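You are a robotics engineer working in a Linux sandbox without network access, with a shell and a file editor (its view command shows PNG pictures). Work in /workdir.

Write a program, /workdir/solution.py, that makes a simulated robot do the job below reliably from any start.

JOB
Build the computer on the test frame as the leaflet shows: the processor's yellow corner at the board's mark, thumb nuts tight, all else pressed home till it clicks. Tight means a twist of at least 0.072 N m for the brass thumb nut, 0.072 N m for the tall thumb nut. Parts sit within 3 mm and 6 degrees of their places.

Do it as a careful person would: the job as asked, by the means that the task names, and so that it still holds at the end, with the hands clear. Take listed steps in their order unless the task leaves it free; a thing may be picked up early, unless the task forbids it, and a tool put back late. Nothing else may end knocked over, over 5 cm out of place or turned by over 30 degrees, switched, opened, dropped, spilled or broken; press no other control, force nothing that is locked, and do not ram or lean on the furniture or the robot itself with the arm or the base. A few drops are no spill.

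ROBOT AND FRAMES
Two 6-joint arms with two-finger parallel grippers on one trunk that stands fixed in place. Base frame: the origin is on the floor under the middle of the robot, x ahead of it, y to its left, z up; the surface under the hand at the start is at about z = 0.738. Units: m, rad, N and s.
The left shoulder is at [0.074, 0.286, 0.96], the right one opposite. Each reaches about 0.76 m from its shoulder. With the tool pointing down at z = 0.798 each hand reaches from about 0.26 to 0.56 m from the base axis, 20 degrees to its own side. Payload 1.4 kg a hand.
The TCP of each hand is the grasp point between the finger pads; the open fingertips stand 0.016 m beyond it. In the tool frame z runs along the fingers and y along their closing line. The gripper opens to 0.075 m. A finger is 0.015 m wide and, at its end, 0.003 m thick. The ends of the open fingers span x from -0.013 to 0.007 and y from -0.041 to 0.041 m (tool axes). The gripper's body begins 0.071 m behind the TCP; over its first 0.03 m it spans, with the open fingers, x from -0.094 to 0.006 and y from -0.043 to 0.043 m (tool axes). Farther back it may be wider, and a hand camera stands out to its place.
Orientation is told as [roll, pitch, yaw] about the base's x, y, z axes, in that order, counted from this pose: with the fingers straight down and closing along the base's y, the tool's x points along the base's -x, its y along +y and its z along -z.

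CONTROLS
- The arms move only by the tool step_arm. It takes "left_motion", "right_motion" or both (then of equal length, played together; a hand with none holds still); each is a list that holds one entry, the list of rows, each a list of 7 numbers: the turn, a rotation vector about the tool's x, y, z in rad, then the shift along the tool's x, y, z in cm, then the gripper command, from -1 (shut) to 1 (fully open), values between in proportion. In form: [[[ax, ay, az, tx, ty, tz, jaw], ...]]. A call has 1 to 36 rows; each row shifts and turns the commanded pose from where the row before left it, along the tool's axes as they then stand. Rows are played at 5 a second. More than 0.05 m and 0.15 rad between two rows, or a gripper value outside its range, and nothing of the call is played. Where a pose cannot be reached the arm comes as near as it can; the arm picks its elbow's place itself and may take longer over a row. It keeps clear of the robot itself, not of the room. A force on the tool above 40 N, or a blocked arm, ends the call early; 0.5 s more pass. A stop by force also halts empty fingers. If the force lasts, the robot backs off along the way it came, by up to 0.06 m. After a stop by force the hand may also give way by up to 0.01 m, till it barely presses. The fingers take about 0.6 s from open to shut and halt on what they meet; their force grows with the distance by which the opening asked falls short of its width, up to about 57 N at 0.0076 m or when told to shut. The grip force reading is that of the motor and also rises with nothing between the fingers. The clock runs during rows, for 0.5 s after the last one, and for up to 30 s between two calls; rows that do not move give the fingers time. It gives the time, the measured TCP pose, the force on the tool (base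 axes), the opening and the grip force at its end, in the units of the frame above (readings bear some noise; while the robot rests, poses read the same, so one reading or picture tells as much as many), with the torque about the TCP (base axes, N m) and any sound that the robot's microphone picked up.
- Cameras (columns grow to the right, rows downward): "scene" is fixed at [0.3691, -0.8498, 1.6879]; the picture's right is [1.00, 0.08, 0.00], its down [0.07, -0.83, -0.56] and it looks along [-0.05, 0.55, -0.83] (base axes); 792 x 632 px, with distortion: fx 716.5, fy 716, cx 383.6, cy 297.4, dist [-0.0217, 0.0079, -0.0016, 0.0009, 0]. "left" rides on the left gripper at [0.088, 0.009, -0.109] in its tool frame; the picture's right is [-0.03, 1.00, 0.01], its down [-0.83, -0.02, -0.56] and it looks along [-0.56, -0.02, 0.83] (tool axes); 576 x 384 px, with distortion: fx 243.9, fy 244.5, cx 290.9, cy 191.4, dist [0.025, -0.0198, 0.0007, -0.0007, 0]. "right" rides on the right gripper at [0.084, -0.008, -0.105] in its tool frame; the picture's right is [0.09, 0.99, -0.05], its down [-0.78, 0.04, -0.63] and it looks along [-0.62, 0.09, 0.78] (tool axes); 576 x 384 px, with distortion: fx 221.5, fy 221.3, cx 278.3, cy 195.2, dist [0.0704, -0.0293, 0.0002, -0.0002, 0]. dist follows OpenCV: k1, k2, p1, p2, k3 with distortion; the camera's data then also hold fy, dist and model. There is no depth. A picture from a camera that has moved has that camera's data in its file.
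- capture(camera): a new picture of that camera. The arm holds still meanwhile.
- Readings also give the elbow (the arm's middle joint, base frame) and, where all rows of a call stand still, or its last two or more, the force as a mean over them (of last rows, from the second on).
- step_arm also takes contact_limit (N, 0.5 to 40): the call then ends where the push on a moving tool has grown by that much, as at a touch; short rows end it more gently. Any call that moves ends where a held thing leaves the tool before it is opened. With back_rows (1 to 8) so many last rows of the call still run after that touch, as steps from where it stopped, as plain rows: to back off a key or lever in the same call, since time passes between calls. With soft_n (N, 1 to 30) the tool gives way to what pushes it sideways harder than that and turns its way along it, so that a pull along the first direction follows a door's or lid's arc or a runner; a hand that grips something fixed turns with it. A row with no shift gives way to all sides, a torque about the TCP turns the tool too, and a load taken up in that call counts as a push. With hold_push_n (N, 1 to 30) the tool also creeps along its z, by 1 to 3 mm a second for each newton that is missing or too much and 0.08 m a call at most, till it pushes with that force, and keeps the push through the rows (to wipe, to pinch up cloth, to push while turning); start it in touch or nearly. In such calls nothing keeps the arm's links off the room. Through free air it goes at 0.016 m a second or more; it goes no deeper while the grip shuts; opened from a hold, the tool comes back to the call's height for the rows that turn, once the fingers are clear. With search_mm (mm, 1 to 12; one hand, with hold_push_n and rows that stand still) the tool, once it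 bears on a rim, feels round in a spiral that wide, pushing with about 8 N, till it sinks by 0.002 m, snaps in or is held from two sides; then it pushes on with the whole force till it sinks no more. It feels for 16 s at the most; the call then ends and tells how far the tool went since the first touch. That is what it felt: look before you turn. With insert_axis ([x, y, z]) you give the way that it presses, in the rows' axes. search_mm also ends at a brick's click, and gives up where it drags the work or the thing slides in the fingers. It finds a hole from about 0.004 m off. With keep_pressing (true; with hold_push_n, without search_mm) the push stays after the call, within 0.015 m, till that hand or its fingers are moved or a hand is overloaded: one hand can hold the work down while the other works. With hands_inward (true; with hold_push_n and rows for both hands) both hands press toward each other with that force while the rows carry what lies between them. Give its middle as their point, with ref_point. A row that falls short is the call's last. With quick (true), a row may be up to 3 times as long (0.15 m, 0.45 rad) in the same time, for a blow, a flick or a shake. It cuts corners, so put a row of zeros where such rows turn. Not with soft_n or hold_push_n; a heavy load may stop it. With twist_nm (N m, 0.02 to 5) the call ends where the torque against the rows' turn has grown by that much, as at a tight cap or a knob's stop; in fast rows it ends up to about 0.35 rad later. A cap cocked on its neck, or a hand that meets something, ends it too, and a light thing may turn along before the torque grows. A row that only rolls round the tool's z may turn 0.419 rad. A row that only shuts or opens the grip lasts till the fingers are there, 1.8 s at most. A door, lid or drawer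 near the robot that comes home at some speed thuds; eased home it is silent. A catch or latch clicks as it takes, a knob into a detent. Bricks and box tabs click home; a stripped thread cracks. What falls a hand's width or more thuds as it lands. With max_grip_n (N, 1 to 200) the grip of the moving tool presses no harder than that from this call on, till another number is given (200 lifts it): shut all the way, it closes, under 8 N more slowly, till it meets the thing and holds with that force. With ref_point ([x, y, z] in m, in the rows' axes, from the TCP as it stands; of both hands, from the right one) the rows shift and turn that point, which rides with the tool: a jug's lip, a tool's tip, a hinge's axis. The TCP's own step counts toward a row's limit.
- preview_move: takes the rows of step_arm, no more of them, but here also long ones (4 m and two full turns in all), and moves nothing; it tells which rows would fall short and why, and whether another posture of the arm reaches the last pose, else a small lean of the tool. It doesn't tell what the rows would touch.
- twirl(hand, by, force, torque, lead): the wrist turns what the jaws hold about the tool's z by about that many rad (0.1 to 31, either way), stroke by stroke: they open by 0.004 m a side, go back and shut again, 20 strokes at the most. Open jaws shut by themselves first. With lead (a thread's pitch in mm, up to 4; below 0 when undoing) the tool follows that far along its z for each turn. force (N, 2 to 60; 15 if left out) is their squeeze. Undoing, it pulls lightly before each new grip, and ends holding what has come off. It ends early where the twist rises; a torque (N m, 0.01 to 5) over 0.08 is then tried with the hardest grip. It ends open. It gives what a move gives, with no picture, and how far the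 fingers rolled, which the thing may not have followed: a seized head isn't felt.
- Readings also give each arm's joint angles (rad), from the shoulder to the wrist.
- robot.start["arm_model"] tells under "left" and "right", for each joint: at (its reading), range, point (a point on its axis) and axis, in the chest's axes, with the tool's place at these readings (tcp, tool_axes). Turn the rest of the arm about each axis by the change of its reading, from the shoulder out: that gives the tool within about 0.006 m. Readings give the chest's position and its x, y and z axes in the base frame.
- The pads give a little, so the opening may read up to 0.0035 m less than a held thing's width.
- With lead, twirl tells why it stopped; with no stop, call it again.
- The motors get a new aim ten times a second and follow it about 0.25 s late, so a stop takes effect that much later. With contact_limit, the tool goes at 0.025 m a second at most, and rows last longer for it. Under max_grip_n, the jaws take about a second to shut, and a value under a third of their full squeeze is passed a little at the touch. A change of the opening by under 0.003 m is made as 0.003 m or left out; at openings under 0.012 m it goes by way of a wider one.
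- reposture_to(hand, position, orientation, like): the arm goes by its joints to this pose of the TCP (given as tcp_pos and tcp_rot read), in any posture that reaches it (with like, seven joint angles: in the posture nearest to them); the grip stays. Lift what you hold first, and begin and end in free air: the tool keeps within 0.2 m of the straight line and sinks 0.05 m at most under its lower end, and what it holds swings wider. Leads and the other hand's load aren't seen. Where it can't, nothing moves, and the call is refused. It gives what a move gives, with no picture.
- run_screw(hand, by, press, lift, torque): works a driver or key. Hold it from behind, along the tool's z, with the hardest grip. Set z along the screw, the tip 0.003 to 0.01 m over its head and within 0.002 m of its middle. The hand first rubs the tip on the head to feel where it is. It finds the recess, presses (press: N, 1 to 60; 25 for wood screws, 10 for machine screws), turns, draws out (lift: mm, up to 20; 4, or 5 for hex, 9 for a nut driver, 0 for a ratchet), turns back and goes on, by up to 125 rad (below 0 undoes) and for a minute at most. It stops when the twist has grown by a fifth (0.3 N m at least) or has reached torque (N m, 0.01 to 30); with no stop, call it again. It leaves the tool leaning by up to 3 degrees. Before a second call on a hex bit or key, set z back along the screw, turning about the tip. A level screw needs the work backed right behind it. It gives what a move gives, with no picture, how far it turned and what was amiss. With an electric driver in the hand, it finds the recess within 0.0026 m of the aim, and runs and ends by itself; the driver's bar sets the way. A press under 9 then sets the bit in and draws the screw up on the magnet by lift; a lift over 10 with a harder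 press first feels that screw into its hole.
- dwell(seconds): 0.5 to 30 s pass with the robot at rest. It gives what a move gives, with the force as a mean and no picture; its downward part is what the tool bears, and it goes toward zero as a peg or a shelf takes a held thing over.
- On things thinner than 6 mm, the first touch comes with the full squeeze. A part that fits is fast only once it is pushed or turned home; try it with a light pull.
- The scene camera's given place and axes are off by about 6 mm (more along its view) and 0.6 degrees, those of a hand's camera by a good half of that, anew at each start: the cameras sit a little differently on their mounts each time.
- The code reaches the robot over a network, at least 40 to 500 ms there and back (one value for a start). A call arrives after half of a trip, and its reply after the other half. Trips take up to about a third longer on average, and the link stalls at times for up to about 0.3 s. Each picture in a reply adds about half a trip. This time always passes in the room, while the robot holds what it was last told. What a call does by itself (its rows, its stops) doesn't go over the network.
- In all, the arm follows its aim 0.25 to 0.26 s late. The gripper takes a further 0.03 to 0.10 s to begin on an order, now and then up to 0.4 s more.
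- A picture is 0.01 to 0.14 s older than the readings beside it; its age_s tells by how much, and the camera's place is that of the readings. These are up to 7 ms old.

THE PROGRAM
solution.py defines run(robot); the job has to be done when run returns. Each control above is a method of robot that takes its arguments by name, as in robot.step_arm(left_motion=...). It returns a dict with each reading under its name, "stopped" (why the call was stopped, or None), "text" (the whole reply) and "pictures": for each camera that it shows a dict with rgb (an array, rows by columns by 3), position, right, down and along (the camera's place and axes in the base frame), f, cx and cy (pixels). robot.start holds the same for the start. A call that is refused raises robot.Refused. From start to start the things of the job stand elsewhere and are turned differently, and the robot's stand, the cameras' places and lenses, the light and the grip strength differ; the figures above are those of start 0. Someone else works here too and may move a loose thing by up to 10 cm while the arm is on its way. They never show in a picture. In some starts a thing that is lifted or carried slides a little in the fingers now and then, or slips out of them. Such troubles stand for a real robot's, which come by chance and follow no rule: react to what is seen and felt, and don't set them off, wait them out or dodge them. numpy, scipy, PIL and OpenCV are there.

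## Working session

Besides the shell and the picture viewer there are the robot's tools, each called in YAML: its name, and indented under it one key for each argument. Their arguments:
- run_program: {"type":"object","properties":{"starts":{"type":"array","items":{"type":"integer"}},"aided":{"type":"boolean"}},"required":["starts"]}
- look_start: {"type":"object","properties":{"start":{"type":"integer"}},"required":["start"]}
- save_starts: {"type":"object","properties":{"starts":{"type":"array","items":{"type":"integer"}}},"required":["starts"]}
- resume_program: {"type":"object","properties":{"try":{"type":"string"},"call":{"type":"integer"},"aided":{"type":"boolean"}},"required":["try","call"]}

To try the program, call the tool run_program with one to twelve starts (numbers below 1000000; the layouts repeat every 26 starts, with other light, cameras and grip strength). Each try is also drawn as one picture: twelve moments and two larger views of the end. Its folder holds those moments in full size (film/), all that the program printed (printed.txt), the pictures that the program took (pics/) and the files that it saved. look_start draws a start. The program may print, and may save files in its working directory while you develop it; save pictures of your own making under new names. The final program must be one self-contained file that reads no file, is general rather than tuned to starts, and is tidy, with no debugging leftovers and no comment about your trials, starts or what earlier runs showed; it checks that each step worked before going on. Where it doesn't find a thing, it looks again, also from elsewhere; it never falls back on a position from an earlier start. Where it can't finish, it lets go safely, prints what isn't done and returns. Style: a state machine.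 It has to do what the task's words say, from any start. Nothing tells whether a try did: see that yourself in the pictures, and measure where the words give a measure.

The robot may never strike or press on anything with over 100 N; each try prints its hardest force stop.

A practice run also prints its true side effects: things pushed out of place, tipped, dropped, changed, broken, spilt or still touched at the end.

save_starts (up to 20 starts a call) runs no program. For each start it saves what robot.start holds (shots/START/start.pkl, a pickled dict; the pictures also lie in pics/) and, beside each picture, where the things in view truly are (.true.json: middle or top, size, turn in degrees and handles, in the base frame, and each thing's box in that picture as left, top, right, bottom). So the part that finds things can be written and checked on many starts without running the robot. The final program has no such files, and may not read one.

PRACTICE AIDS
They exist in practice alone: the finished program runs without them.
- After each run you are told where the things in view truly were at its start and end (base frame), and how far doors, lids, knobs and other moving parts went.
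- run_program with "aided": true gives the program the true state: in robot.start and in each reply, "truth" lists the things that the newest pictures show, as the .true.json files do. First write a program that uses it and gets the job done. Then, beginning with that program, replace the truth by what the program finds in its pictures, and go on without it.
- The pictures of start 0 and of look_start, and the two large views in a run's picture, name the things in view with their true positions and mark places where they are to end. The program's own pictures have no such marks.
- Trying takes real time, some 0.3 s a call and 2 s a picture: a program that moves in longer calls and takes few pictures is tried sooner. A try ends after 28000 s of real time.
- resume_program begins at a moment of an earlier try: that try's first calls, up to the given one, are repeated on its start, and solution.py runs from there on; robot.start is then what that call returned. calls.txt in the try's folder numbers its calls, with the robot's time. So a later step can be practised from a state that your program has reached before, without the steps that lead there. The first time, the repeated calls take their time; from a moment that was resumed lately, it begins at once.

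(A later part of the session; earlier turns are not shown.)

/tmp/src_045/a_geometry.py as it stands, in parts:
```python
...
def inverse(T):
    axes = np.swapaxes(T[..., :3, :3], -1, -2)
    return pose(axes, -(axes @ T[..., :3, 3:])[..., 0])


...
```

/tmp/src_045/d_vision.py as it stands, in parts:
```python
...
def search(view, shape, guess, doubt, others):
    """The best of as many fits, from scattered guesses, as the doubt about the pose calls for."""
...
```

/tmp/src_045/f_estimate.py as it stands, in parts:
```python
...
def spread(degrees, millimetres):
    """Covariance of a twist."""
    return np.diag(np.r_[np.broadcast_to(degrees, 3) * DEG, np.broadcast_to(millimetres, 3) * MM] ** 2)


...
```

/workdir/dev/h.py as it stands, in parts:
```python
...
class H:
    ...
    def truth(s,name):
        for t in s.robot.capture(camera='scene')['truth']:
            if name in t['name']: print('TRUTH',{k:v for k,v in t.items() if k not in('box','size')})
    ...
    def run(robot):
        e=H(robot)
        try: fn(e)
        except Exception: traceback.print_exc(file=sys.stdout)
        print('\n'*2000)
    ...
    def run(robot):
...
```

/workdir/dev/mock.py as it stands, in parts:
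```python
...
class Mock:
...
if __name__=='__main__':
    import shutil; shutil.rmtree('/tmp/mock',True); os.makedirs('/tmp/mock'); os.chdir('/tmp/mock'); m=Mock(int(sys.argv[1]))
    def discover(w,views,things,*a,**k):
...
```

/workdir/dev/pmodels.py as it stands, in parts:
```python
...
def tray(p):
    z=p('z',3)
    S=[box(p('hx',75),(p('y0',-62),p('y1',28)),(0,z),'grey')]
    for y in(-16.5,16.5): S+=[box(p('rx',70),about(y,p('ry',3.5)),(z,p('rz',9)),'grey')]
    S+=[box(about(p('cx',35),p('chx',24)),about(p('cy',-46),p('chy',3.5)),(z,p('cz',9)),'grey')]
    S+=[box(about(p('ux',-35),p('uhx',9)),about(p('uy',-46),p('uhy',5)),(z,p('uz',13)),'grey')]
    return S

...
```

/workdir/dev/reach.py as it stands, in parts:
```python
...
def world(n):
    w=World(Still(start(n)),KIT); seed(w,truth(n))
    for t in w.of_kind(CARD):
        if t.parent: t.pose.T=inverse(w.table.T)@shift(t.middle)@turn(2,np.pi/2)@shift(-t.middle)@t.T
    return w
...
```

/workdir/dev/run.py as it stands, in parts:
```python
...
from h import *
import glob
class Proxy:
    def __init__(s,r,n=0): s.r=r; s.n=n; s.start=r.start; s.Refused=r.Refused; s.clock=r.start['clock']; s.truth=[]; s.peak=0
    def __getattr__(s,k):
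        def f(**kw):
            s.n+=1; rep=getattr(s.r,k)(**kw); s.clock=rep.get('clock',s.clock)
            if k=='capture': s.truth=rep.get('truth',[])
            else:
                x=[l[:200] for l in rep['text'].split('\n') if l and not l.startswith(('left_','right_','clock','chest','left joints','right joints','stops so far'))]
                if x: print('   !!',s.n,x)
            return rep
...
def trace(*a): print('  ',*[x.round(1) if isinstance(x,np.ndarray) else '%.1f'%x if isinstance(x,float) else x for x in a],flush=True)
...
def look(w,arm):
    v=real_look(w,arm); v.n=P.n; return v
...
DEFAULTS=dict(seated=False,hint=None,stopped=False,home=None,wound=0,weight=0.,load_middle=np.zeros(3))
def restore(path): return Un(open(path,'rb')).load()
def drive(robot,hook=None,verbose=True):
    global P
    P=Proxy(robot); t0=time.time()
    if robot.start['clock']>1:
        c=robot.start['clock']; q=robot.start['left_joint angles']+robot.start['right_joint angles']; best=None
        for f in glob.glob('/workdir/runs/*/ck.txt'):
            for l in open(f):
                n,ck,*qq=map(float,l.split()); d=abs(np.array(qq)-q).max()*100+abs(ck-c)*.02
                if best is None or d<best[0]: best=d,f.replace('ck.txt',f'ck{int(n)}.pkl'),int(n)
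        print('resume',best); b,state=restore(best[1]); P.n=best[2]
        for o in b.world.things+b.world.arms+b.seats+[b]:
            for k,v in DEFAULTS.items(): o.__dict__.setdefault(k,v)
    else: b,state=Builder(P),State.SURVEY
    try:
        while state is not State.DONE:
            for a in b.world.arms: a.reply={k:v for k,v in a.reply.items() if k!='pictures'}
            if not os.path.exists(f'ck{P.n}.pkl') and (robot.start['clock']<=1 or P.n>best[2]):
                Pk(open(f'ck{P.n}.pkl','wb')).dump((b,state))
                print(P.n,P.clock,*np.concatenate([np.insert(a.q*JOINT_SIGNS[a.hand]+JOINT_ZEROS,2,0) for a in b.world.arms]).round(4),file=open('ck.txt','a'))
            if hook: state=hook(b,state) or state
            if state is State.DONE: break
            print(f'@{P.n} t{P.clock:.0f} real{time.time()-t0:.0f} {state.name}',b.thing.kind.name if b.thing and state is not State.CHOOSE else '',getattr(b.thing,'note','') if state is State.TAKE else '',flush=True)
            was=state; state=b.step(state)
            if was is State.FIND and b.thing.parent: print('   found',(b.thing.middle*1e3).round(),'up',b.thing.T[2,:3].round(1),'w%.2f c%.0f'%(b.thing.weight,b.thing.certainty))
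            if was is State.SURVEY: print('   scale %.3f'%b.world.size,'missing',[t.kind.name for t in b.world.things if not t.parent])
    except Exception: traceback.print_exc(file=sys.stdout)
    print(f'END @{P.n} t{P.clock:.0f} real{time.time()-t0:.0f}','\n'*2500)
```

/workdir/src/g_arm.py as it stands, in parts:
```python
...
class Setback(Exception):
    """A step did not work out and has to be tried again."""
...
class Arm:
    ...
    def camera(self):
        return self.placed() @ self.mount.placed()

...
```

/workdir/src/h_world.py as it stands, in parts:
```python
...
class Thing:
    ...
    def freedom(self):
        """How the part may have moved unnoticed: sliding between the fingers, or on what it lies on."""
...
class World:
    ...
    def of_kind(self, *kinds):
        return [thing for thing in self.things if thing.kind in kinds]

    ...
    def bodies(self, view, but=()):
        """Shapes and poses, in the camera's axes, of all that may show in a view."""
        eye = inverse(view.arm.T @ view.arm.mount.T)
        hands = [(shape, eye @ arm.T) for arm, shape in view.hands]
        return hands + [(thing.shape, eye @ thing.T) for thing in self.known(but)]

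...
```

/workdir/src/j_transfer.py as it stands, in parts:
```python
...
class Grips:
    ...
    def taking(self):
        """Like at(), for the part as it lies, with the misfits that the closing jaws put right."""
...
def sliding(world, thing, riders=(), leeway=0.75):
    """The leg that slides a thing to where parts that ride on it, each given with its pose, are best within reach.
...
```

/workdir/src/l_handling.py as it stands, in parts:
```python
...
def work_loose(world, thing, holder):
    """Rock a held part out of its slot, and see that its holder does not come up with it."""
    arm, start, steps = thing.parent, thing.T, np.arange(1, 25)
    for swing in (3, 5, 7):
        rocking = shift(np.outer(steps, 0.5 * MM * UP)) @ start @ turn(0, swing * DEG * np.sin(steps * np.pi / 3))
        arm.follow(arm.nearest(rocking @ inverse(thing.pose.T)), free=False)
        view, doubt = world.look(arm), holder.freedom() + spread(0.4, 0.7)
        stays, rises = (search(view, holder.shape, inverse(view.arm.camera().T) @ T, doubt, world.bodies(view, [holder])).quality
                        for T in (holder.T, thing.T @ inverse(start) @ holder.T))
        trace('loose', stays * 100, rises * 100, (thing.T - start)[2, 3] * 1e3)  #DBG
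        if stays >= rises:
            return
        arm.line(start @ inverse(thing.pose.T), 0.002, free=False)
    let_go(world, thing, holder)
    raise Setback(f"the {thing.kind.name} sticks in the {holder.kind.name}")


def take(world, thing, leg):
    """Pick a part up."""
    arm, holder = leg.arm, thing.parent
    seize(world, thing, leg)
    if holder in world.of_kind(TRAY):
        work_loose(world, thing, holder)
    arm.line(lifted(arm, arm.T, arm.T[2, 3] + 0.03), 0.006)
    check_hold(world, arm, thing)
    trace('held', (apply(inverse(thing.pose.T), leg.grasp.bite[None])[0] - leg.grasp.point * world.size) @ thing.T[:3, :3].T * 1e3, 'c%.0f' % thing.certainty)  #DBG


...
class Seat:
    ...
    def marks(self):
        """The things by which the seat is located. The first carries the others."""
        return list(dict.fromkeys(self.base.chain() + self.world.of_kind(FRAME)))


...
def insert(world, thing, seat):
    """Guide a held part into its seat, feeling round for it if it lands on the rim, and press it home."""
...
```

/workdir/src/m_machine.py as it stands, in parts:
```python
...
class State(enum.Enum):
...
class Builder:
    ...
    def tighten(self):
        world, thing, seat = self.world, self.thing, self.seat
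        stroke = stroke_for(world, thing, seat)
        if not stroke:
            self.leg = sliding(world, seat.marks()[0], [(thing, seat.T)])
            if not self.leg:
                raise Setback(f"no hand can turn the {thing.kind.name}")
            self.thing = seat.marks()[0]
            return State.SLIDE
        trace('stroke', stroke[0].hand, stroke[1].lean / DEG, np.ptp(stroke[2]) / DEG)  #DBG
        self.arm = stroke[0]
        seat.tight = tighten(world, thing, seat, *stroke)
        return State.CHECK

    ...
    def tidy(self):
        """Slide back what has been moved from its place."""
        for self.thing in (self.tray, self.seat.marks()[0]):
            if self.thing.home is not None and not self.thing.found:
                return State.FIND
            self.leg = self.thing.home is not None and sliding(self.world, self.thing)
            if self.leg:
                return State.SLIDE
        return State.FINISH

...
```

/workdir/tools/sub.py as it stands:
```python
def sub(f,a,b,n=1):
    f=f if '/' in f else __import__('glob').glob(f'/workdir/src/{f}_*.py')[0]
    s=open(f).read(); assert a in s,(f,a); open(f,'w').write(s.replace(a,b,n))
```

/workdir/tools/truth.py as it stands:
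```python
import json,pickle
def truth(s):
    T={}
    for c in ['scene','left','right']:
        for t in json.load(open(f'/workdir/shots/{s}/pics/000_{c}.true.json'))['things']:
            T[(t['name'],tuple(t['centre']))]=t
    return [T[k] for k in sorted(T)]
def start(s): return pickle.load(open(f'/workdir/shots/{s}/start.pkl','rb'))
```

run_program:
  starts: [6,11,16]
  aided: true

```text
start 6: the program ran to its end; ended at 183 s after 80 calls; force stops 0; side effects: the hand isn't clear of tc board; picture: runs/046_start6/film.png
truly, at the start (base frame, m): test frame middle [0.456, 0.007, 0.766], turned 38.0 degrees; mainboard middle [0.498, 0.291, 0.764], turned -114.0 degrees; processor middle [0.409, -0.463, 0.761], turned -84.0 degrees; heat sink middle [0.68, -0.316, 0.766], turned -75.0 degrees; brass thumb nut middle [0.338, 0.143, 0.755], turned -166.0 degrees; brass thumb nut middle [0.375, 0.195, 0.755], turned -108.0 degrees; brass thumb nut middle [0.367, 0.291, 0.755], turned 96.0 degrees; brass thumb nut middle [0.215, -0.322, 0.755], turned 112.0 degrees; storage module middle [0.282, -0.407, 0.756], turned 78.0 degrees; tall thumb nut middle [0.252, -0.331, 0.755], turned 63.0 degrees; tall thumb nut middle [0.532, 0.425, 0.755], turned -149.0 degrees; cooling fan middle [0.37, -0.136, 0.756], turned -22.0 degrees; fan guard middle [0.281, -0.183, 0.754], turned -59.0 degrees; memory module middle [0.531, -0.258, 0.768], turned -108.0 degrees; memory module middle [0.561, -0.268, 0.768], turned 72.0 degrees; network card middle [0.418, -0.3, 0.753], turned 33.0 degrees
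truly, at the end (base frame, m): test frame middle [0.456, 0.007, 0.766], turned 38.0 degrees; mainboard middle [0.456, 0.008, 0.788], turned 38.0 degrees; heat sink middle [0.68, -0.316, 0.766], turned -75.0 degrees; brass thumb nut middle [0.338, 0.143, 0.755], turned -166.0 degrees; brass thumb nut middle [0.375, 0.195, 0.755], turned -108.0 degrees; brass thumb nut middle [0.367, 0.291, 0.755], turned 96.0 degrees; storage module middle [0.282, -0.407, 0.756], turned 78.0 degrees; tall thumb nut middle [0.252, -0.331, 0.755], turned 63.0 degrees; tall thumb nut middle [0.532, 0.425, 0.755], turned -149.0 degrees; cooling fan middle [0.37, -0.136, 0.756], turned -22.0 degrees; fan guard middle [0.281, -0.183, 0.754], turned -59.0 degrees; memory module middle [0.531, -0.258, 0.768], turned -108.0 degrees; memory module middle [0.561, -0.268, 0.768], turned 72.0 degrees; network card middle [0.418, -0.3, 0.753], turned 33.0 degrees; yellow boot stick middle [0.483, -0.292, 0.773], turned 72.0 degrees; slotted stand middle [0.527, -0.257, 0.755], turned -108.0 degrees

start 11: the program ran to its end; ended at 170 s after 85 calls; force stops 0; side effects: the hand isn't clear of tc board; picture: runs/046_start11/film.png
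truly, at the start (base frame, m): test frame middle [0.457, -0.063, 0.75], turned 164.0 degrees; mainboard middle [0.605, 0.188, 0.748], turned 175.0 degrees; processor middle [0.289, -0.25, 0.745], turned -82.0 degrees; heat sink middle [0.497, -0.576, 0.75], turned -90.0 degrees; brass thumb nut middle [0.336, 0.039, 0.739], turned -65.0 degrees; brass thumb nut middle [0.294, -0.407, 0.739], turned -142.0 degrees; brass thumb nut middle [0.451, 0.093, 0.739], turned -125.0 degrees; brass thumb nut middle [0.256, -0.319, 0.739], turned -102.0 degrees; storage module middle [0.424, -0.456, 0.74], turned 35.0 degrees; tall thumb nut middle [0.46, 0.268, 0.738], turned 145.0 degrees; tall thumb nut middle [0.363, 0.13, 0.738], turned -146.0 degrees; cooling fan middle [0.373, -0.363, 0.74], turned -53.0 degrees; fan guard middle [0.3, -0.509, 0.737], turned 171.0 degrees; memory module middle [0.518, -0.351, 0.752], turned 102.0 degrees; memory module middle [0.55, -0.344, 0.752], turned 102.0 degrees; network card middle [0.399, -0.219, 0.737], turned -142.0 degrees
truly, at the end (base frame, m): test frame middle [0.457, -0.063, 0.75], turned 164.0 degrees; mainboard middle [0.457, -0.062, 0.773], turned 164.0 degrees; processor middle [0.289, -0.25, 0.745], turned -82.0 degrees; heat sink middle [0.497, -0.576, 0.75], turned -90.0 degrees; brass thumb nut middle [0.336, 0.039, 0.739], turned -65.0 degrees; brass thumb nut middle [0.294, -0.407, 0.739], turned -142.0 degrees; brass thumb nut middle [0.451, 0.093, 0.739], turned -125.0 degrees; brass thumb nut middle [0.256, -0.319, 0.739], turned -102.0 degrees; storage module middle [0.424, -0.456, 0.74], turned 35.0 degrees; tall thumb nut middle [0.46, 0.268, 0.738], turned 145.0 degrees; tall thumb nut middle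 [0.363, 0.13, 0.738], turned -146.0 degrees; cooling fan middle [0.373, -0.363, 0.74], turned -53.0 degrees; fan guard middle [0.3, -0.509, 0.737], turned 171.0 degrees; memory module middle [0.518, -0.351, 0.752], turned 102.0 degrees; memory module middle [0.55, -0.344, 0.752], turned 102.0 degrees; network card middle [0.399, -0.219, 0.737], turned -142.0 degrees

start 16: the program ran to its end; ended at 206 s after 105 calls; force stops 0; side effects: none; picture: runs/046_start16/film.png
truly, at the start (base frame, m): test frame middle [0.505, 0.079, 0.755], turned -109.0 degrees; mainboard middle [0.599, 0.394, 0.753], turned 113.0 degrees; processor middle [0.506, -0.54, 0.752], turned 94.0 degrees; heat sink middle [0.449, -0.127, 0.755], turned -17.0 degrees; brass thumb nut middle [0.346, 0.13, 0.744], turned -39.0 degrees; brass thumb nut middle [0.315, 0.177, 0.744], turned -137.0 degrees; brass thumb nut middle [0.46, 0.387, 0.744], turned 88.0 degrees; brass thumb nut middle [0.315, -0.179, 0.744], turned -25.0 degrees; storage module middle [0.352, -0.315, 0.745], turned -158.0 degrees; tall thumb nut middle [0.417, -0.202, 0.744], turned 18.0 degrees; tall thumb nut middle [0.39, 0.385, 0.744], turned 148.0 degrees; cooling fan middle [0.604, -0.356, 0.745], turned 79.0 degrees; fan guard middle [0.483, -0.373, 0.743], turned -40.0 degrees; memory module middle [0.59, -0.206, 0.757], turned 113.0 degrees; memory module middle [0.619, -0.194, 0.757], turned 113.0 degrees; network card middle [0.321, -0.1, 0.743], turned 91.0 degrees
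truly, at the end (base frame, m): test frame middle [0.505, 0.079, 0.755], turned -109.0 degrees; mainboard middle [0.505, 0.079, 0.777], turned -109.0 degrees; processor middle [0.506, -0.54, 0.752], turned 94.0 degrees; heat sink middle [0.449, -0.127, 0.755], turned -17.0 degrees; brass thumb nut middle [0.346, 0.13, 0.744], turned -39.0 degrees; brass thumb nut middle [0.315, 0.177, 0.744], turned -137.0 degrees; brass thumb nut middle [0.46, 0.387, 0.744], turned 88.0 degrees; brass thumb nut middle [0.315, -0.179, 0.744], turned -25.0 degrees; storage module middle [0.352, -0.315, 0.745], turned -158.0 degrees; tall thumb nut middle [0.417, -0.202, 0.744], turned 18.0 degrees; tall thumb nut middle [0.39, 0.385, 0.744], turned 148.0 degrees; cooling fan middle [0.604, -0.356, 0.745], turned 79.0 degrees; fan guard middle [0.483, -0.373, 0.743], turned -40.0 degrees; memory module middle [0.59, -0.206, 0.757], turned 113.0 degrees; memory module middle [0.619, -0.194, 0.757], turned 113.0 degrees; network card middle [0.321, -0.1, 0.743], turned 91.0 degrees
```

```bash
cd /workdir && for s in 6 11 16; do echo == $s; grep -v '^$' runs/046_start$s/printed.txt | tail -32 | cut -c1-170; done
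```

```text
== 6
   scale 0.942 missing []
@51 t131 real122 CHOOSE  
@51 t131 real122 PLAN mainboard 
@51 t131 real123 TAKE mainboard 0.5 L0[0,74,21]=
     #53 l test  q64 s2; mainb q71 s3
     #55 l mainb q71 s7
     #57 l mainb q70 s3
     #64 l mainb q71 s0
     #66 l mainb q70 s1
   held [-0.2 -0.4 -0.4] cinf
@66 t162 real141 INSERT mainboard 
     #68 l test  q76 s6; mainb q72 s6
     #71 l test  q77 s4; mainb q72 s5
     #76 l test  q78 s5; mainb q72 s8
   peck 0.0 0.0 [ 2.  -0.5 -0.6 -0.1  0.4  1.3]
@79 t183 real162 CHECK mainboard 
     #80 l test  q76 s10; mainb q73 s0
   sits [ 7.2  3.8  0.5 -0.1  0.6  1.6]
@80 t183 real163 CHOOSE  
@80 t183 real163 PLAN boot stick 
Traceback (most recent call last):
  File "/workdir/dev/run.py", line 72, in drive
    was=state; state=b.step(state)
                     ~~~~~~^^^^^^^
  File "/workdir/src/m_machine.py", line 72, in step
    return getattr(self, state.value)()
           ~~~~~~~~~~~~~~~~~~~~~~~~~~^^
  File "/workdir/src/m_machine.py", line 160, in plan
    slides = [(tray, [(rider, rider.T) for rider in tray.riders()], 4)] * (thing.parent is tray and (not self.leg or route.taking.min() > 2.2))
             ~~~~~~~~~~~~~~~~~~~~~~~~~~~~~~~~~~~~~~~~~~~~~~~~~~~~~~~~~~~^~~~~~~~~~~~~~~~~~~~~~~~~~~~~~~~~~~~~~~~~~~~~~~~~~~~~~~~~~~~~~~~~~~~~~~
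TypeError: can't multiply sequence by non-int of type 'numpy.bool'
END @80 t183 real164 
== 11
@51 t119 real119 PLAN mainboard 
@51 t119 real119 TAKE mainboard 1.6 L40[0,74,21]=
     #53 l test  q74 s8; mainb q68 s6
     #55 l mainb q69 s2
     #59 l mainb q67 s15
     #66 l mainb q68 s4
     #68 l mainb q67 s0
   held [-2.8  0.1 -1.9] cinf
@68 t147 real136 INSERT mainboard 
     #71 l test  q63 s5; mainb q66 s7
     #73 l test  q69 s6; mainb q65 s6
     #76 l test  q67 s10; mainb q65 s8
   peck 0.0 0.0 [ 6.8  3.4 -3.8 -1.5 -0.6 12. ]
     #81 l test  q67 s6; mainb q63 s5
   peck -0.0 0.0 [11.8 -3.5 -1.8  0.6 -0.9  1.4]
@84 t170 real163 CHECK mainboard 
     #85 l test  q71 s4; mainb q67 s1
   sits [ 7.4 -0.3 -1.3  0.6 -0.9  0.5]
@85 t170 real164 CHOOSE  
@85 t170 real164 PLAN boot stick 
Traceback (most recent call last):
  File "/workdir/dev/run.py", line 72, in drive
    was=state; state=b.step(state)
                     ~~~~~~^^^^^^^
  File "/workdir/src/m_machine.py", line 72, in step
    return getattr(self, state.value)()
           ~~~~~~~~~~~~~~~~~~~~~~~~~~^^
  File "/workdir/src/m_machine.py", line 160, in plan
    slides = [(tray, [(rider, rider.T) for rider in tray.riders()], 4)] * (thing.parent is tray and (not self.leg or route.taking.min() > 2.2))
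             ~~~~~~~~~~~~~~~~~~~~~~~~~~~~~~~~~~~~~~~~~~~~~~~~~~~~~~~~~~~^~~~~~~~~~~~~~~~~~~~~~~~~~~~~~~~~~~~~~~~~~~~~~~~~~~~~~~~~~~~~~~~~~~~~~~
TypeError: can't multiply sequence by non-int of type 'numpy.bool'
END @85 t170 real165 
== 16
     #76 l test  -; mainb q72 s7
     #79 l mainb q68 s3
     #81 l mainb q69 s4
     #84 l mainb q69 s0
     #86 l mainb q67 s3
   held [-0.3 -0.   0.6] cinf
@86 t179 real163 INSERT mainboard 
     #88 l test  q64 s8; mainb q69 s42
     #90 l test  q60 s10; mainb q69 s2
     #93 l test  q57 s4; mainb q69 s19
   peck 0.0 0.0 [ 0.6 -8.5 -3.6  0.7 -0.8 10.9]
     #96 l test  q51 s2; mainb q70 s24
   peck -0.0 0.0 [ 1.1  2.5  1.8 -0.6 -1.3 11.8]
     #101 l test  q73 s8; mainb q69 s18
   peck 0.0 -0.0 [-1.4  2.1  4.1 -0.5 -0.5  0.8]
@104 t206 real191 CHECK mainboard 
     #105 l test  q78 s5; mainb q73 s0
   sits [-1.1  2.3  0.3 -0.1 -0.4  0.8]
@105 t206 real192 CHOOSE  
@105 t206 real192 PLAN boot stick 
Traceback (most recent call last):
  File "/workdir/dev/run.py", line 72, in drive
    was=state; state=b.step(state)
                     ~~~~~~^^^^^^^
  File "/workdir/src/m_machine.py", line 72, in step
    return getattr(self, state.value)()
           ~~~~~~~~~~~~~~~~~~~~~~~~~~^^
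  File "/workdir/src/m_machine.py", line 160, in plan
    slides = [(tray, [(rider, rider.T) for rider in tray.riders()], 4)] * (thing.parent is tray and (not self.leg or route.taking.min() > 2.2))
             ~~~~~~~~~~~~~~~~~~~~~~~~~~~~~~~~~~~~~~~~~~~~~~~~~~~~~~~~~~~^~~~~~~~~~~~~~~~~~~~~~~~~~~~~~~~~~~~~~~~~~~~~~~~~~~~~~~~~~~~~~~~~~~~~~~
TypeError: can't multiply sequence by non-int of type 'numpy.bool'
END @105 t206 real193 
```

```bash
cd /workdir && python - <<'EOF'
import sys; sys.path.insert(0,'tools')
from sub import sub
sub('m','''        slides = [(tray, [(rider, rider.T) for rider in tray.riders()], 4)] * (thing.parent is tray and (not self.leg or route.taking.min() > 2.2))
        for carrier, riders, leeway in slides + [(work, [(thing, seat.T)], 0.75)] * (not self.leg):
            leg = sliding(world, carrier, riders, leeway)
            if leg:
                self.thing, self.leg = carrier, leg
                return State.SLIDE
        if not self.leg:
            self.seat.setbacks += 3
            raise Setback(f"no way brings the {thing.kind.name} to its seat")
        return State.TAKE
''','''        awkward = not self.leg or thing.kind is MEMORY and route.taking.min() > 2.2
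        if awkward and thing.parent is tray and self.can_slide(tray, [(rider, rider.T) for rider in tray.riders()], 4):
            return State.SLIDE
        if self.leg:
            return State.TAKE
        if self.can_slide(work, [(thing, seat.T)]):
            return State.SLIDE
        self.seat.setbacks += 3
        raise Setback(f"no way brings the {thing.kind.name} to its seat")

    def can_slide(self, carrier, *aims):
        """Make it the next move to slide a thing, if that helps and can be done."""
        leg = sliding(self.world, carrier, *aims)
        if leg:
            self.thing, self.leg = carrier, leg
        return bool(leg)
''')
sub('m','''        if not stroke:
            self.leg = sliding(world, seat.marks()[0], [(thing, seat.T)])
            if not self.leg:
                raise Setback(f"no hand can turn the {thing.kind.name}")
            self.thing = seat.marks()[0]
            return State.SLIDE
''','''        if not stroke and self.can_slide(seat.marks()[0], [(thing, seat.T)]):
            return State.SLIDE
        if not stroke:
            raise Setback(f"no hand can turn the {thing.kind.name}")
''')
sub('m','''        for self.thing in (self.tray, self.seat.marks()[0]):
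            if self.thing.home is not None and not self.thing.found:
                return State.FIND
            self.leg = self.thing.home is not None and sliding(self.world, self.thing)
            if self.leg:
                return State.SLIDE
''','''        for thing in (self.tray, self.seat.marks()[0]):
            if thing.home is not None and not thing.found:
                self.thing = thing
                return State.FIND
            if thing.home is not None and self.can_slide(thing):
                return State.SLIDE
''')
sub('dev/run.py',"""    if robot.start['clock']>1:
""","""    if hasattr(robot,'ck_') and type(robot).__name__=='Mock':
        b,state=restore(robot.ck_); robot.w=b.world
        for a in b.world.arms: robot.T[a.hand]=a.command
        for o in b.world.things+b.world.arms+b.seats+[b]:
            for k,v in DEFAULTS.items(): o.__dict__.setdefault(k,v)
    elif robot.start['clock']>1:
""")
sub('dev/run.py',"if hasattr(robot,'ck_') and type(robot).__name__=='Mock':","if type(robot).__name__=='Mock' and hasattr(robot,'ck_'):")
sub('dev/mock.py',"m=Mock(int(sys.argv[1]))","m=Mock(6 if ':' in sys.argv[1] else int(sys.argv[1]))\n    if ':' in sys.argv[1]: m.ck_='/workdir/runs/%s/ck%s.pkl'%tuple(sys.argv[1].split(':'))")
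EOF
for c in 046_start6:80 046_start11:85 046_start16:105; do python dev/mock.py $c x | grep -v '^$' | grep -v 'CHOOSE\|CHECK\|held\|peck' | tail -30; done
```

```text
@0 t0 real0 PLAN boot stick 
@0 t0 real1 TAKE boot stick 2.8 R0[0,0,33]_R20[0,0,33]=
   loose 100 100 9.3
@8 t20 real1 SET_DOWN boot stick 
@15 t32 real1 PLAN memory module 
@15 t32 real4 TAKE memory module 3.3 R15[0,0,25]=
   loose 100 100 9.6
@26 t52 real4 INSERT memory module 
@37 t72 real5 PLAN memory module 
@37 t72 real5 TAKE memory module 1.4 R40[0,0,23]=
   loose 100 100 2.2
@45 t89 real5 INSERT memory module 
@59 t107 real5 PLAN boot stick 
@59 t107 real5 TAKE boot stick 0.4 R20[0,0,33]=
@67 t120 real5 INSERT boot stick 
@81 t139 real5 PLAN network card 
@81 t139 real8 TAKE network card 5.5 R120[4,26,22]=L20[0,-4,34]=
@89 t151 real8 HAND_OVER network card 
@98 t170 real8 PLAN network card 
@98 t170 real8 INSERT network card 
@112 t195 real9 TIDY network card 
@112 t195 real9 FINISH network card 
All parts are fitted.
END @116 t204 real9 
@0 t0 real0 PLAN boot stick 
@0 t0 real1 TAKE boot stick 3.2 R0[0,0,33]_R30[0,0,33]=
   loose 100 100 2.6
@10 t26 real1 SET_DOWN boot stick 
@17 t38 real1 PLAN memory module 
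@17 t38 real1 TAKE memory module 0.3 R20[0,0,23]=
   loose 100 100 2.7
@30 t61 real2 INSERT memory module 
@40 t76 real2 PLAN memory module 
@43 t90 real2 TAKE memory module 0.8 R20[0,0,23]=
   loose 100 100 3.7
@56 t110 real2 INSERT memory module 
@66 t125 real2 PLAN boot stick 
@66 t125 real3 TAKE boot stick 0.7 R30[0,0,33]=
@73 t137 real3 INSERT boot stick 
@95 t168 real3 PLAN network card 
@95 t168 real6 TAKE network card 9.4 R-90[4,26,22]=L140[-4,26,22]=R30[0,-5,36]=
@101 t180 real6 HAND_OVER network card 
@110 t197 real6 PLAN network card 
@110 t197 real6 HAND_OVER network card 
@121 t226 real6 PLAN network card 
@121 t226 real6 INSERT network card 
@136 t251 real7 TIDY network card 
@136 t251 real7 FINISH network card 
All parts are fitted.
END @139 t258 real7 
@0 t0 real0 PLAN boot stick 
@0 t0 real1 TAKE boot stick 2.8 R20[0,0,33]_L0[0,0,33]=
   loose 100 100 9.0
@8 t17 real1 SET_DOWN boot stick 
@16 t33 real1 PLAN memory module 
@16 t33 real1 TAKE memory module 2.8 R40[0,0,23]=
   loose 100 100 4.5
@25 t53 real1 INSERT memory module 
@39 t71 real2 PLAN memory module 
   slide R 20.0 50.0 [ 19.9   0.  -34. ] inf 1.2 0.5
@39 t71 real5 SLIDE slotted stand 
@53 t92 real5 PLAN memory module 
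@53 t92 real6 TAKE memory module 0.7 R30[0,0,23]=
   loose 100 100 2.3
@65 t113 real6 INSERT memory module 
@75 t127 real6 PLAN boot stick 
@75 t127 real6 TAKE boot stick 0.1 L10[0,0,33]=
@87 t151 real6 INSERT boot stick 
@101 t167 real6 PLAN network card 
@101 t167 real9 TAKE network card 6.4 R-130[4,26,22]=L40[0,-5,36]=
@107 t178 real9 HAND_OVER network card 
@117 t199 real9 PLAN network card 
@117 t199 real9 INSERT network card 
@128 t216 real9 TIDY network card 
@128 t216 real9 FINISH network card 
All parts are fitted.
END @131 t223 real9 
```

run_program:
  starts: [6,11,16]
  aided: true

```text
start 6: the program ran to its end; ended at 495 s after 272 calls; force stops 0; side effects: none; picture: runs/047_start6/film.png
truly, at the start (base frame, m): test frame middle [0.456, 0.007, 0.766], turned 38.0 degrees; mainboard middle [0.498, 0.291, 0.764], turned -114.0 degrees; processor middle [0.409, -0.463, 0.761], turned -84.0 degrees; heat sink middle [0.68, -0.316, 0.766], turned -75.0 degrees; brass thumb nut middle [0.338, 0.143, 0.755], turned -166.0 degrees; brass thumb nut middle [0.375, 0.195, 0.755], turned -108.0 degrees; brass thumb nut middle [0.367, 0.291, 0.755], turned 96.0 degrees; brass thumb nut middle [0.215, -0.322, 0.755], turned 112.0 degrees; storage module middle [0.282, -0.407, 0.756], turned 78.0 degrees; tall thumb nut middle [0.252, -0.331, 0.755], turned 63.0 degrees; tall thumb nut middle [0.532, 0.425, 0.755], turned -149.0 degrees; cooling fan middle [0.37, -0.136, 0.756], turned -22.0 degrees; fan guard middle [0.281, -0.183, 0.754], turned -59.0 degrees; memory module middle [0.531, -0.258, 0.768], turned -108.0 degrees; memory module middle [0.561, -0.268, 0.768], turned 72.0 degrees; network card middle [0.418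, -0.3, 0.753], turned 33.0 degrees
truly, at the end (base frame, m): test frame middle [0.456, 0.007, 0.766], turned 38.0 degrees; mainboard middle [0.456, 0.008, 0.788], turned 38.0 degrees; processor middle [0.409, -0.463, 0.761], turned -84.0 degrees; heat sink middle [0.68, -0.316, 0.766], turned -75.0 degrees; brass thumb nut middle [0.338, 0.143, 0.755], turned -166.0 degrees; brass thumb nut middle [0.375, 0.195, 0.755], turned -108.0 degrees; brass thumb nut middle [0.367, 0.291, 0.755], turned 96.0 degrees; brass thumb nut middle [0.215, -0.322, 0.755], turned 112.0 degrees; storage module middle [0.282, -0.407, 0.756], turned 78.0 degrees; tall thumb nut middle [0.252, -0.331, 0.755], turned 63.0 degrees; tall thumb nut middle [0.532, 0.425, 0.755], turned -149.0 degrees; cooling fan middle [0.37, -0.136, 0.756], turned -22.0 degrees; fan guard middle [0.281, -0.183, 0.754], turned -59.0 degrees; memory module middle [0.477, -0.019, 0.791], turned 38.0 degrees; memory module middle [0.491, -0.037, 0.791], turned 38.0 degrees; network card middle [0.401, -0.033, 0.797], turned 38.0 degrees

start 11: the program ran to its end; ended at 543 s after 389 calls; force stops 0; side effects: none; picture: runs/047_start11/film.png
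truly, at the start (base frame, m): test frame middle [0.457, -0.063, 0.75], turned 164.0 degrees; mainboard middle [0.605, 0.188, 0.748], turned 175.0 degrees; processor middle [0.289, -0.25, 0.745], turned -82.0 degrees; heat sink middle [0.497, -0.576, 0.75], turned -90.0 degrees; brass thumb nut middle [0.336, 0.039, 0.739], turned -65.0 degrees; brass thumb nut middle [0.294, -0.407, 0.739], turned -142.0 degrees; brass thumb nut middle [0.451, 0.093, 0.739], turned -125.0 degrees; brass thumb nut middle [0.256, -0.319, 0.739], turned -102.0 degrees; storage module middle [0.424, -0.456, 0.74], turned 35.0 degrees; tall thumb nut middle [0.46, 0.268, 0.738], turned 145.0 degrees; tall thumb nut middle [0.363, 0.13, 0.738], turned -146.0 degrees; cooling fan middle [0.373, -0.363, 0.74], turned -53.0 degrees; fan guard middle [0.3, -0.509, 0.737], turned 171.0 degrees; memory module middle [0.518, -0.351, 0.752], turned 102.0 degrees; memory module middle [0.55, -0.344, 0.752], turned 102.0 degrees; network card middle [0.399, -0.219, 0.737], turned -142.0 degrees
truly, at the end (base frame, m): test frame middle [0.457, -0.063, 0.75], turned 164.0 degrees; mainboard middle [0.457, -0.064, 0.773], turned 164.0 degrees; processor middle [0.289, -0.25, 0.745], turned -82.0 degrees; heat sink middle [0.497, -0.576, 0.75], turned -90.0 degrees; brass thumb nut middle [0.336, 0.039, 0.739], turned -65.0 degrees; brass thumb nut middle [0.294, -0.407, 0.739], turned -142.0 degrees; brass thumb nut middle [0.451, 0.093, 0.739], turned -125.0 degrees; brass thumb nut middle [0.256, -0.319, 0.739], turned -102.0 degrees; storage module middle [0.424, -0.456, 0.74], turned 35.0 degrees; tall thumb nut middle [0.46, 0.268, 0.738], turned 145.0 degrees; tall thumb nut middle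 [0.363, 0.13, 0.738], turned -146.0 degrees; cooling fan middle [0.373, -0.363, 0.74], turned -53.0 degrees; fan guard middle [0.3, -0.509, 0.737], turned 171.0 degrees; memory module middle [0.466, -0.03, 0.776], turned 164.0 degrees; memory module middle [0.473, -0.007, 0.776], turned 164.0 degrees; network card middle [0.525, -0.085, 0.783], turned 164.0 degrees

start 16: the program ran to its end; ended at 578 s after 353 calls; force stops 0; side effects: none; picture: runs/047_start16/film.png
truly, at the start (base frame, m): test frame middle [0.505, 0.079, 0.755], turned -109.0 degrees; mainboard middle [0.599, 0.394, 0.753], turned 113.0 degrees; processor middle [0.506, -0.54, 0.752], turned 94.0 degrees; heat sink middle [0.449, -0.127, 0.755], turned -17.0 degrees; brass thumb nut middle [0.346, 0.13, 0.744], turned -39.0 degrees; brass thumb nut middle [0.315, 0.177, 0.744], turned -137.0 degrees; brass thumb nut middle [0.46, 0.387, 0.744], turned 88.0 degrees; brass thumb nut middle [0.315, -0.179, 0.744], turned -25.0 degrees; storage module middle [0.352, -0.315, 0.745], turned -158.0 degrees; tall thumb nut middle [0.417, -0.202, 0.744], turned 18.0 degrees; tall thumb nut middle [0.39, 0.385, 0.744], turned 148.0 degrees; cooling fan middle [0.604, -0.356, 0.745], turned 79.0 degrees; fan guard middle [0.483, -0.373, 0.743], turned -40.0 degrees; memory module middle [0.59, -0.206, 0.757], turned 113.0 degrees; memory module middle [0.619, -0.194, 0.757], turned 113.0 degrees; network card middle [0.321, -0.1, 0.743], turned 91.0 degrees
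truly, at the end (base frame, m): test frame middle [0.505, 0.079, 0.755], turned -109.0 degrees; mainboard middle [0.505, 0.079, 0.777], turned -109.0 degrees; processor middle [0.506, -0.54, 0.752], turned 94.0 degrees; heat sink middle [0.449, -0.127, 0.755], turned -17.0 degrees; brass thumb nut middle [0.346, 0.13, 0.744], turned -39.0 degrees; brass thumb nut middle [0.315, 0.177, 0.744], turned -137.0 degrees; brass thumb nut middle [0.46, 0.387, 0.744], turned 88.0 degrees; brass thumb nut middle [0.315, -0.179, 0.744], turned -25.0 degrees; storage module middle [0.352, -0.315, 0.745], turned -158.0 degrees; tall thumb nut middle [0.417, -0.202, 0.744], turned 18.0 degrees; tall thumb nut middle [0.39, 0.385, 0.744], turned 148.0 degrees; cooling fan middle [0.604, -0.356, 0.745], turned 79.0 degrees; fan guard middle [0.483, -0.373, 0.743], turned -40.0 degrees; memory module middle [0.473, 0.09, 0.78], turned -109.0 degrees; memory module middle [0.452, 0.097, 0.78], turned -109.0 degrees; network card middle [0.529, 0.142, 0.786], turned -110.0 degrees
```

```bash
cd /workdir && cat tools/brief.py tools/log.py; python tools/brief.py
```

```text
"""brief.py run... : one line per part"""
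import sys,glob,re
for r in sys.argv[1:]:
    d=sorted(glob.glob(f'/workdir/runs/*{r}' if '_' in r else f'/workdir/runs/*_start{r}'))[-1]; out=d[14:]; last=None; pk=[]; F=0
    for l in open(d+'/printed.txt'):
        l=re.sub(' +',' ',l.strip())
        if not l or l[0]=='#': continue
        w=l.replace('[',' ').replace(']',' ').split()
        if w[0]=='peck': pk.append(w[-1].rstrip('.')); continue
        if pk: out+=' pk('+(','.join(pk) if len(pk)<7 else f'{len(pk)}x:'+','.join(pk[:3]+pk[-2:]))+')'; pk=[]
        if w[0]=='press': F=w[1]; continue
        m=re.match(r'@(\d+) t(\d+) real\d+ (\w+) ?([a-z ]*)(.*)',l)
        if m:
            if F: out+=f' F{F}'; F=0
            if m[3] in('CHOOSE','PLAN'): continue
            if m[4].strip()!=last: out+=f'\nt{m[2]} '+m[4][:6]+':'; last=m[4].strip()
            out+=f' {m[3][:4]}@{m[1]}'+(' '+m[5] if m[5] else '')
        elif w[0]=='sits': x=list(map(float,w[1:])); out+=' s(%.0f°,%.1f,%.1f)'%((x[0]**2+x[1]**2)**.5*.0573,(x[3]**2+x[4]**2)**.5,x[5])
        elif w[0]=='!!': out+=' <'+l.split("[",1)[1][1:-2].replace('heard: ','')[:60]+'>'
        elif w[0]=='held': out+=' h'+w[-1]
        elif w[0]=='stroke' and 'op' in w: pass
        else: out+=' {'+l[:70]+'}'
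    print(out[:5000])
"""log.py start [from_call [to_call]] : condensed log, looks on one line"""
import sys,glob,re
d=sorted(glob.glob(f'/workdir/runs/*{sys.argv[1]}' if '_' in sys.argv[1] else f'/workdir/runs/*_start{sys.argv[1]}'))[-1]; lo=int(sys.argv[2]) if len(sys.argv)>2 else 0; hi=int(sys.argv[3]) if len(sys.argv)>3 else 1e9
skip=sys.argv[4] if len(sys.argv)>4 else '^$'
n=0; out=d[9:]
for l in open(d+'/printed.txt'):
    l=re.sub(' +',' ',l.strip()).replace('[ ','[').replace(' ]',']').replace('. ',' ').replace('.]',']')
    m=re.match(r'[@#](\d+)',l)
    if m: n=int(m[1])
    if not l or not lo<=n<=hi or re.search(' (CHOOSE|PLAN)',l) or re.search(skip,l): continue
    out+=(' ' if l[0]=='#' else '\n')+l.replace('; ',',').replace(' q',':').replace(' s','/') if l[0]=='#' else '\n'+l
print(out)
```

```bash
cd /workdir && python tools/brief.py 6 11 16
```

```text
047_start6
t0 : SURV@2 {scale 0.941 missing []}
t130 mainbo: TAKE@51 0.5 L0[0,74,21]= hcinf INSE@62 pk(12.8,1.7) CHEC@76 s(0°,0.6,1.5)
t179 boot s: TAKE@77 2.8 R0[0,0,33]_R20[0,0,33]= {loose 78.0 68.7 10.8} hcinf SET_@93
t220 memory: TAKE@102 3.3 R15[0,0,25]= {loose 61.5 60.5 8.0} hc442 INSE@115 pk(1.7) <snap> F24.0 CHEC@135 TAKE@135 1.5 R40[0,0,23]= {loose 66.5 67.6 12.3} {loose 68.9 68.9 11.4} hc665 INSE@152 pk(1.9) <snap> F24.0 CHEC@177
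t342 boot s: TAKE@177 0.4 R20[0,0,33]= hcinf INSE@188 pk(9.1,8.4,8.4) <snap> F15.0 CHEC@216
t400 networ: TAKE@216 5.5 R120[4,26,22]=L20[0,-4,34]= hc6692 HAND@229 INSE@245 pk(1.5) <snap> F24.0 CHEC@268 TIDY@268 FINI@268 {All parts are fitted.} {END @272 t494 real519}
047_start11
t0 : SURV@2 {scale 0.976 missing []}
t114 mainbo: TAKE@51 1.6 L40[0,74,21]= hcinf INSE@63 pk(0.4) CHEC@76 s(0°,0.9,0.4)
t157 boot s: TAKE@77 3.2 R0[0,0,33]_R30[0,0,33]= {loose 56.3 49.0 13.7} hcinf SET_@93
t196 memory: TAKE@102 0.4 R20[0,0,23]= {loose 68.0 67.5 12.9} hc562 INSE@119 pk(2.2) <snap> F24.0 CHEC@139 TAKE@139 1.3 R40[0,0,23]= {loose 67.4 23.5 13.3} hc831 INSE@158 pk(5.8,5.7,5.9,7.9,7.5,5.9) pk(5.9,6,6) pk(6.2,6.2,6.1) pk(6.1,4.4) <snap> F24.0 CHEC@271
t385 boot s: TAKE@271 0.7 R30[0,0,33]= hcinf INSE@291 pk(8.6,8.1) <snap> F20.0 CHEC@316
t438 networ: TAKE@316 9.4 R-90[4,26,22]=L140[-4,26,22]=R30[0,-5,36]= hc9733 HAND@327 HAND@343 INSE@365 pk(1.5) <snap> F24.0 CHEC@385 TIDY@385 FINI@385 {All parts are fitted.} {END @389 t543 real599}
047_start16
t0 : SURV@2 {scale 0.926 missing []}
t122 mainbo: TAKE@50 13.4 L40[0,74,21]_L30[0,-36,6]= hcinf SET_@65 TAKE@77 9.4 L30[0,-36,6]= hcinf INSE@92 pk(1) CHEC@103 s(0°,1.1,0.6)
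t200 boot s: TAKE@104 2.8 R20[0,0,33]_L0[0,0,33]= {loose 66.1 64.9 6.6} hcinf SET_@120
t241 memory: TAKE@130 2.8 R40[0,0,23]= {loose 70.6 51.2 16.0} hc436 INSE@151 pk(4.5,6.7,2.9) <snap> F24.0 CHEC@179 {slide R 20.0 50.0 [ 19.9 0. -34. ] inf 1.7 0.5}
t315 slotte: SLID@179 {slide: the slotted stand is not where it was} RECO@182 {slide R 25.0 50.0 [ 9.9 0. -34. ] 11.6 1.3 0.5} SLID@188
t358 memory: TAKE@205 1.5 R40[0,0,23]= {loose 69.4 46.6 14.3} hc458 INSE@219 pk(5.4,5.6,5.9,2.1) <snap> F24.0 CHEC@254
t429 boot s: TAKE@254 0.1 L10[0,0,33]= hcinf INSE@271 pk(11.1,9.1,9.2) <snap> F20.0 CHEC@299
t495 networ: TAKE@299 6.4 R-130[4,26,22]=L40[0,-5,36]= hc6395 HAND@311 INSE@328 pk(1.8) <snap> F20.0 CHEC@349 TIDY@349 FINI@349 {All parts are fitted.} {END @353 t578 real611}
```

```bash
cd /workdir && python - <<'EOF'
import sys; sys.path.insert(0,'tools')
from sub import sub
sub('l','''        view, doubt = world.look(arm), holder.freedom() + spread(0.4, 0.7)
        stays, rises = (search(view, holder.shape, inverse(view.arm.camera().T) @ T, doubt, world.bodies(view, [holder])).quality
                        for T in (holder.T, thing.T @ inverse(start) @ holder.T))
        trace('loose', stays * 100, rises * 100, (thing.T - start)[2, 3] * 1e3)  #DBG
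        if stays >= rises:
            return
''','''        view, eye, slot = world.look(arm), arm.camera().T, inverse(holder.T) @ start
        fit = max((search(view, holder.shape, inverse(eye) @ T, holder.freedom() + spread(0.7, 1.5), world.bodies(view, [holder]))
                   for T in (holder.T, thing.T @ inverse(slot))), key=lambda fit: fit.quality)
        trace('loose', fit.quality * 100, (eye @ fit.pose @ slot - start)[2, 3] * 1e3, (thing.T - start)[2, 3] * 1e3)  #DBG
        if fit.quality < 0.4 or (eye @ fit.pose @ slot - start)[2, 3] < 0.003 + 0.35 * (thing.T - start)[2, 3]:
            return
''')
sub('l','''    if holder in world.of_kind(TRAY):
''','''    if holder in world.of_kind(TRAY):
''')
sub('dev/run.py',"""            if k=='capture': s.truth=rep.get('truth',[])
""","""            if k=='capture': s.truth=rep.get('truth',[]); print(s.n,json.dumps([[t['name'],t['centre'],t.get('yaw'),t.get('tilt')] for t in s.truth]),file=open('truth.txt','a'))
""")
sub('dev/run.py',"import glob\n","import glob,json\n")
open('tools/tr.py','w').write('''"""tr.py start name [from to]: changes of a thing's true pose"""
import sys,glob,json
d=sorted(glob.glob(f'/workdir/runs/*{sys.argv[1]}' if '_' in sys.argv[1] else f'/workdir/runs/*_start{sys.argv[1]}'))[-1]; lo,hi=(list(map(int,sys.argv[3:]))+[0,10**9][len(sys.argv)-3:]); seen=set()
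for l in open(d+'/truth.txt'):
    n,j=l.split(' ',1)
    for name,c,y,t in json.loads(j):
        k=(name,*[round(x*1e3) for x in c],round(y),round(t))
        if sys.argv[2] in name and k not in seen:
            seen.add(k)
            if lo<=int(n)<=hi: print(n,name[:6],*k[1:],end=' | ')
print()
''')
open('tools/build.py','w').write('''import glob,re
doc=open('/workdir/src/doc.txt').read()
text=doc+''.join(l for f in sorted(glob.glob('/workdir/src/[a-z]_*.py')) for l in open(f) if not l.rstrip().endswith('#DBG'))
open('/workdir/solution.py','w').write(text); compile(text,'solution.py','exec')
print(len(text.split('\\n')),'lines',re.findall(r'\\btrace\\(.|logged|\\.note|\\.last\\b|DBG',text.replace('np.trace','')))
''')
EOF
head -30 src/a_geometry.py
cat > solution.py <<'EOF'
import sys; sys.path[:0]=['/workdir/dev']
from run import *
def hook(b,state):
    if b.seat.setbacks>=7 and state is not State.RECOVER: return State.DONE
def run(robot): drive(robot,hook)
EOF
cp solution.py dev/stub_full.py
python dev/mock.py 6 | grep -v '^$' | tail -4; python -m pyflakes --version
```

```text
import collections
import copy
import enum
import functools
import itertools

import cv2
import numpy as np
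from scipy.spatial.transform import Rotation

# ---------------------------------------------------------------------------------------------
# Poses
# ---------------------------------------------------------------------------------------------

MM = 1e-3
DEG = np.pi / 180
UP = np.array([0.0, 0.0, 1.0])


def turn(axis, angle):
    """Pose(s) turned about the x (0), y (1) or z (2) axis."""
    angle = np.asarray(angle, float)
    T = np.tile(np.eye(4), angle.shape + (1, 1))
    i, j = (axis + 1) % 3, (axis + 2) % 3
    T[..., i, i] = T[..., j, j] = np.cos(angle)
    T[..., j, i] = np.sin(angle)
    T[..., i, j] = -T[..., j, i]
    return T


@1783 t3148 real35 TIDY network card 
@1783 t3148 real35 FINISH network card 
All parts are fitted.
END @1787 t3157 real35 
python3.13: No module named pyflakes
```

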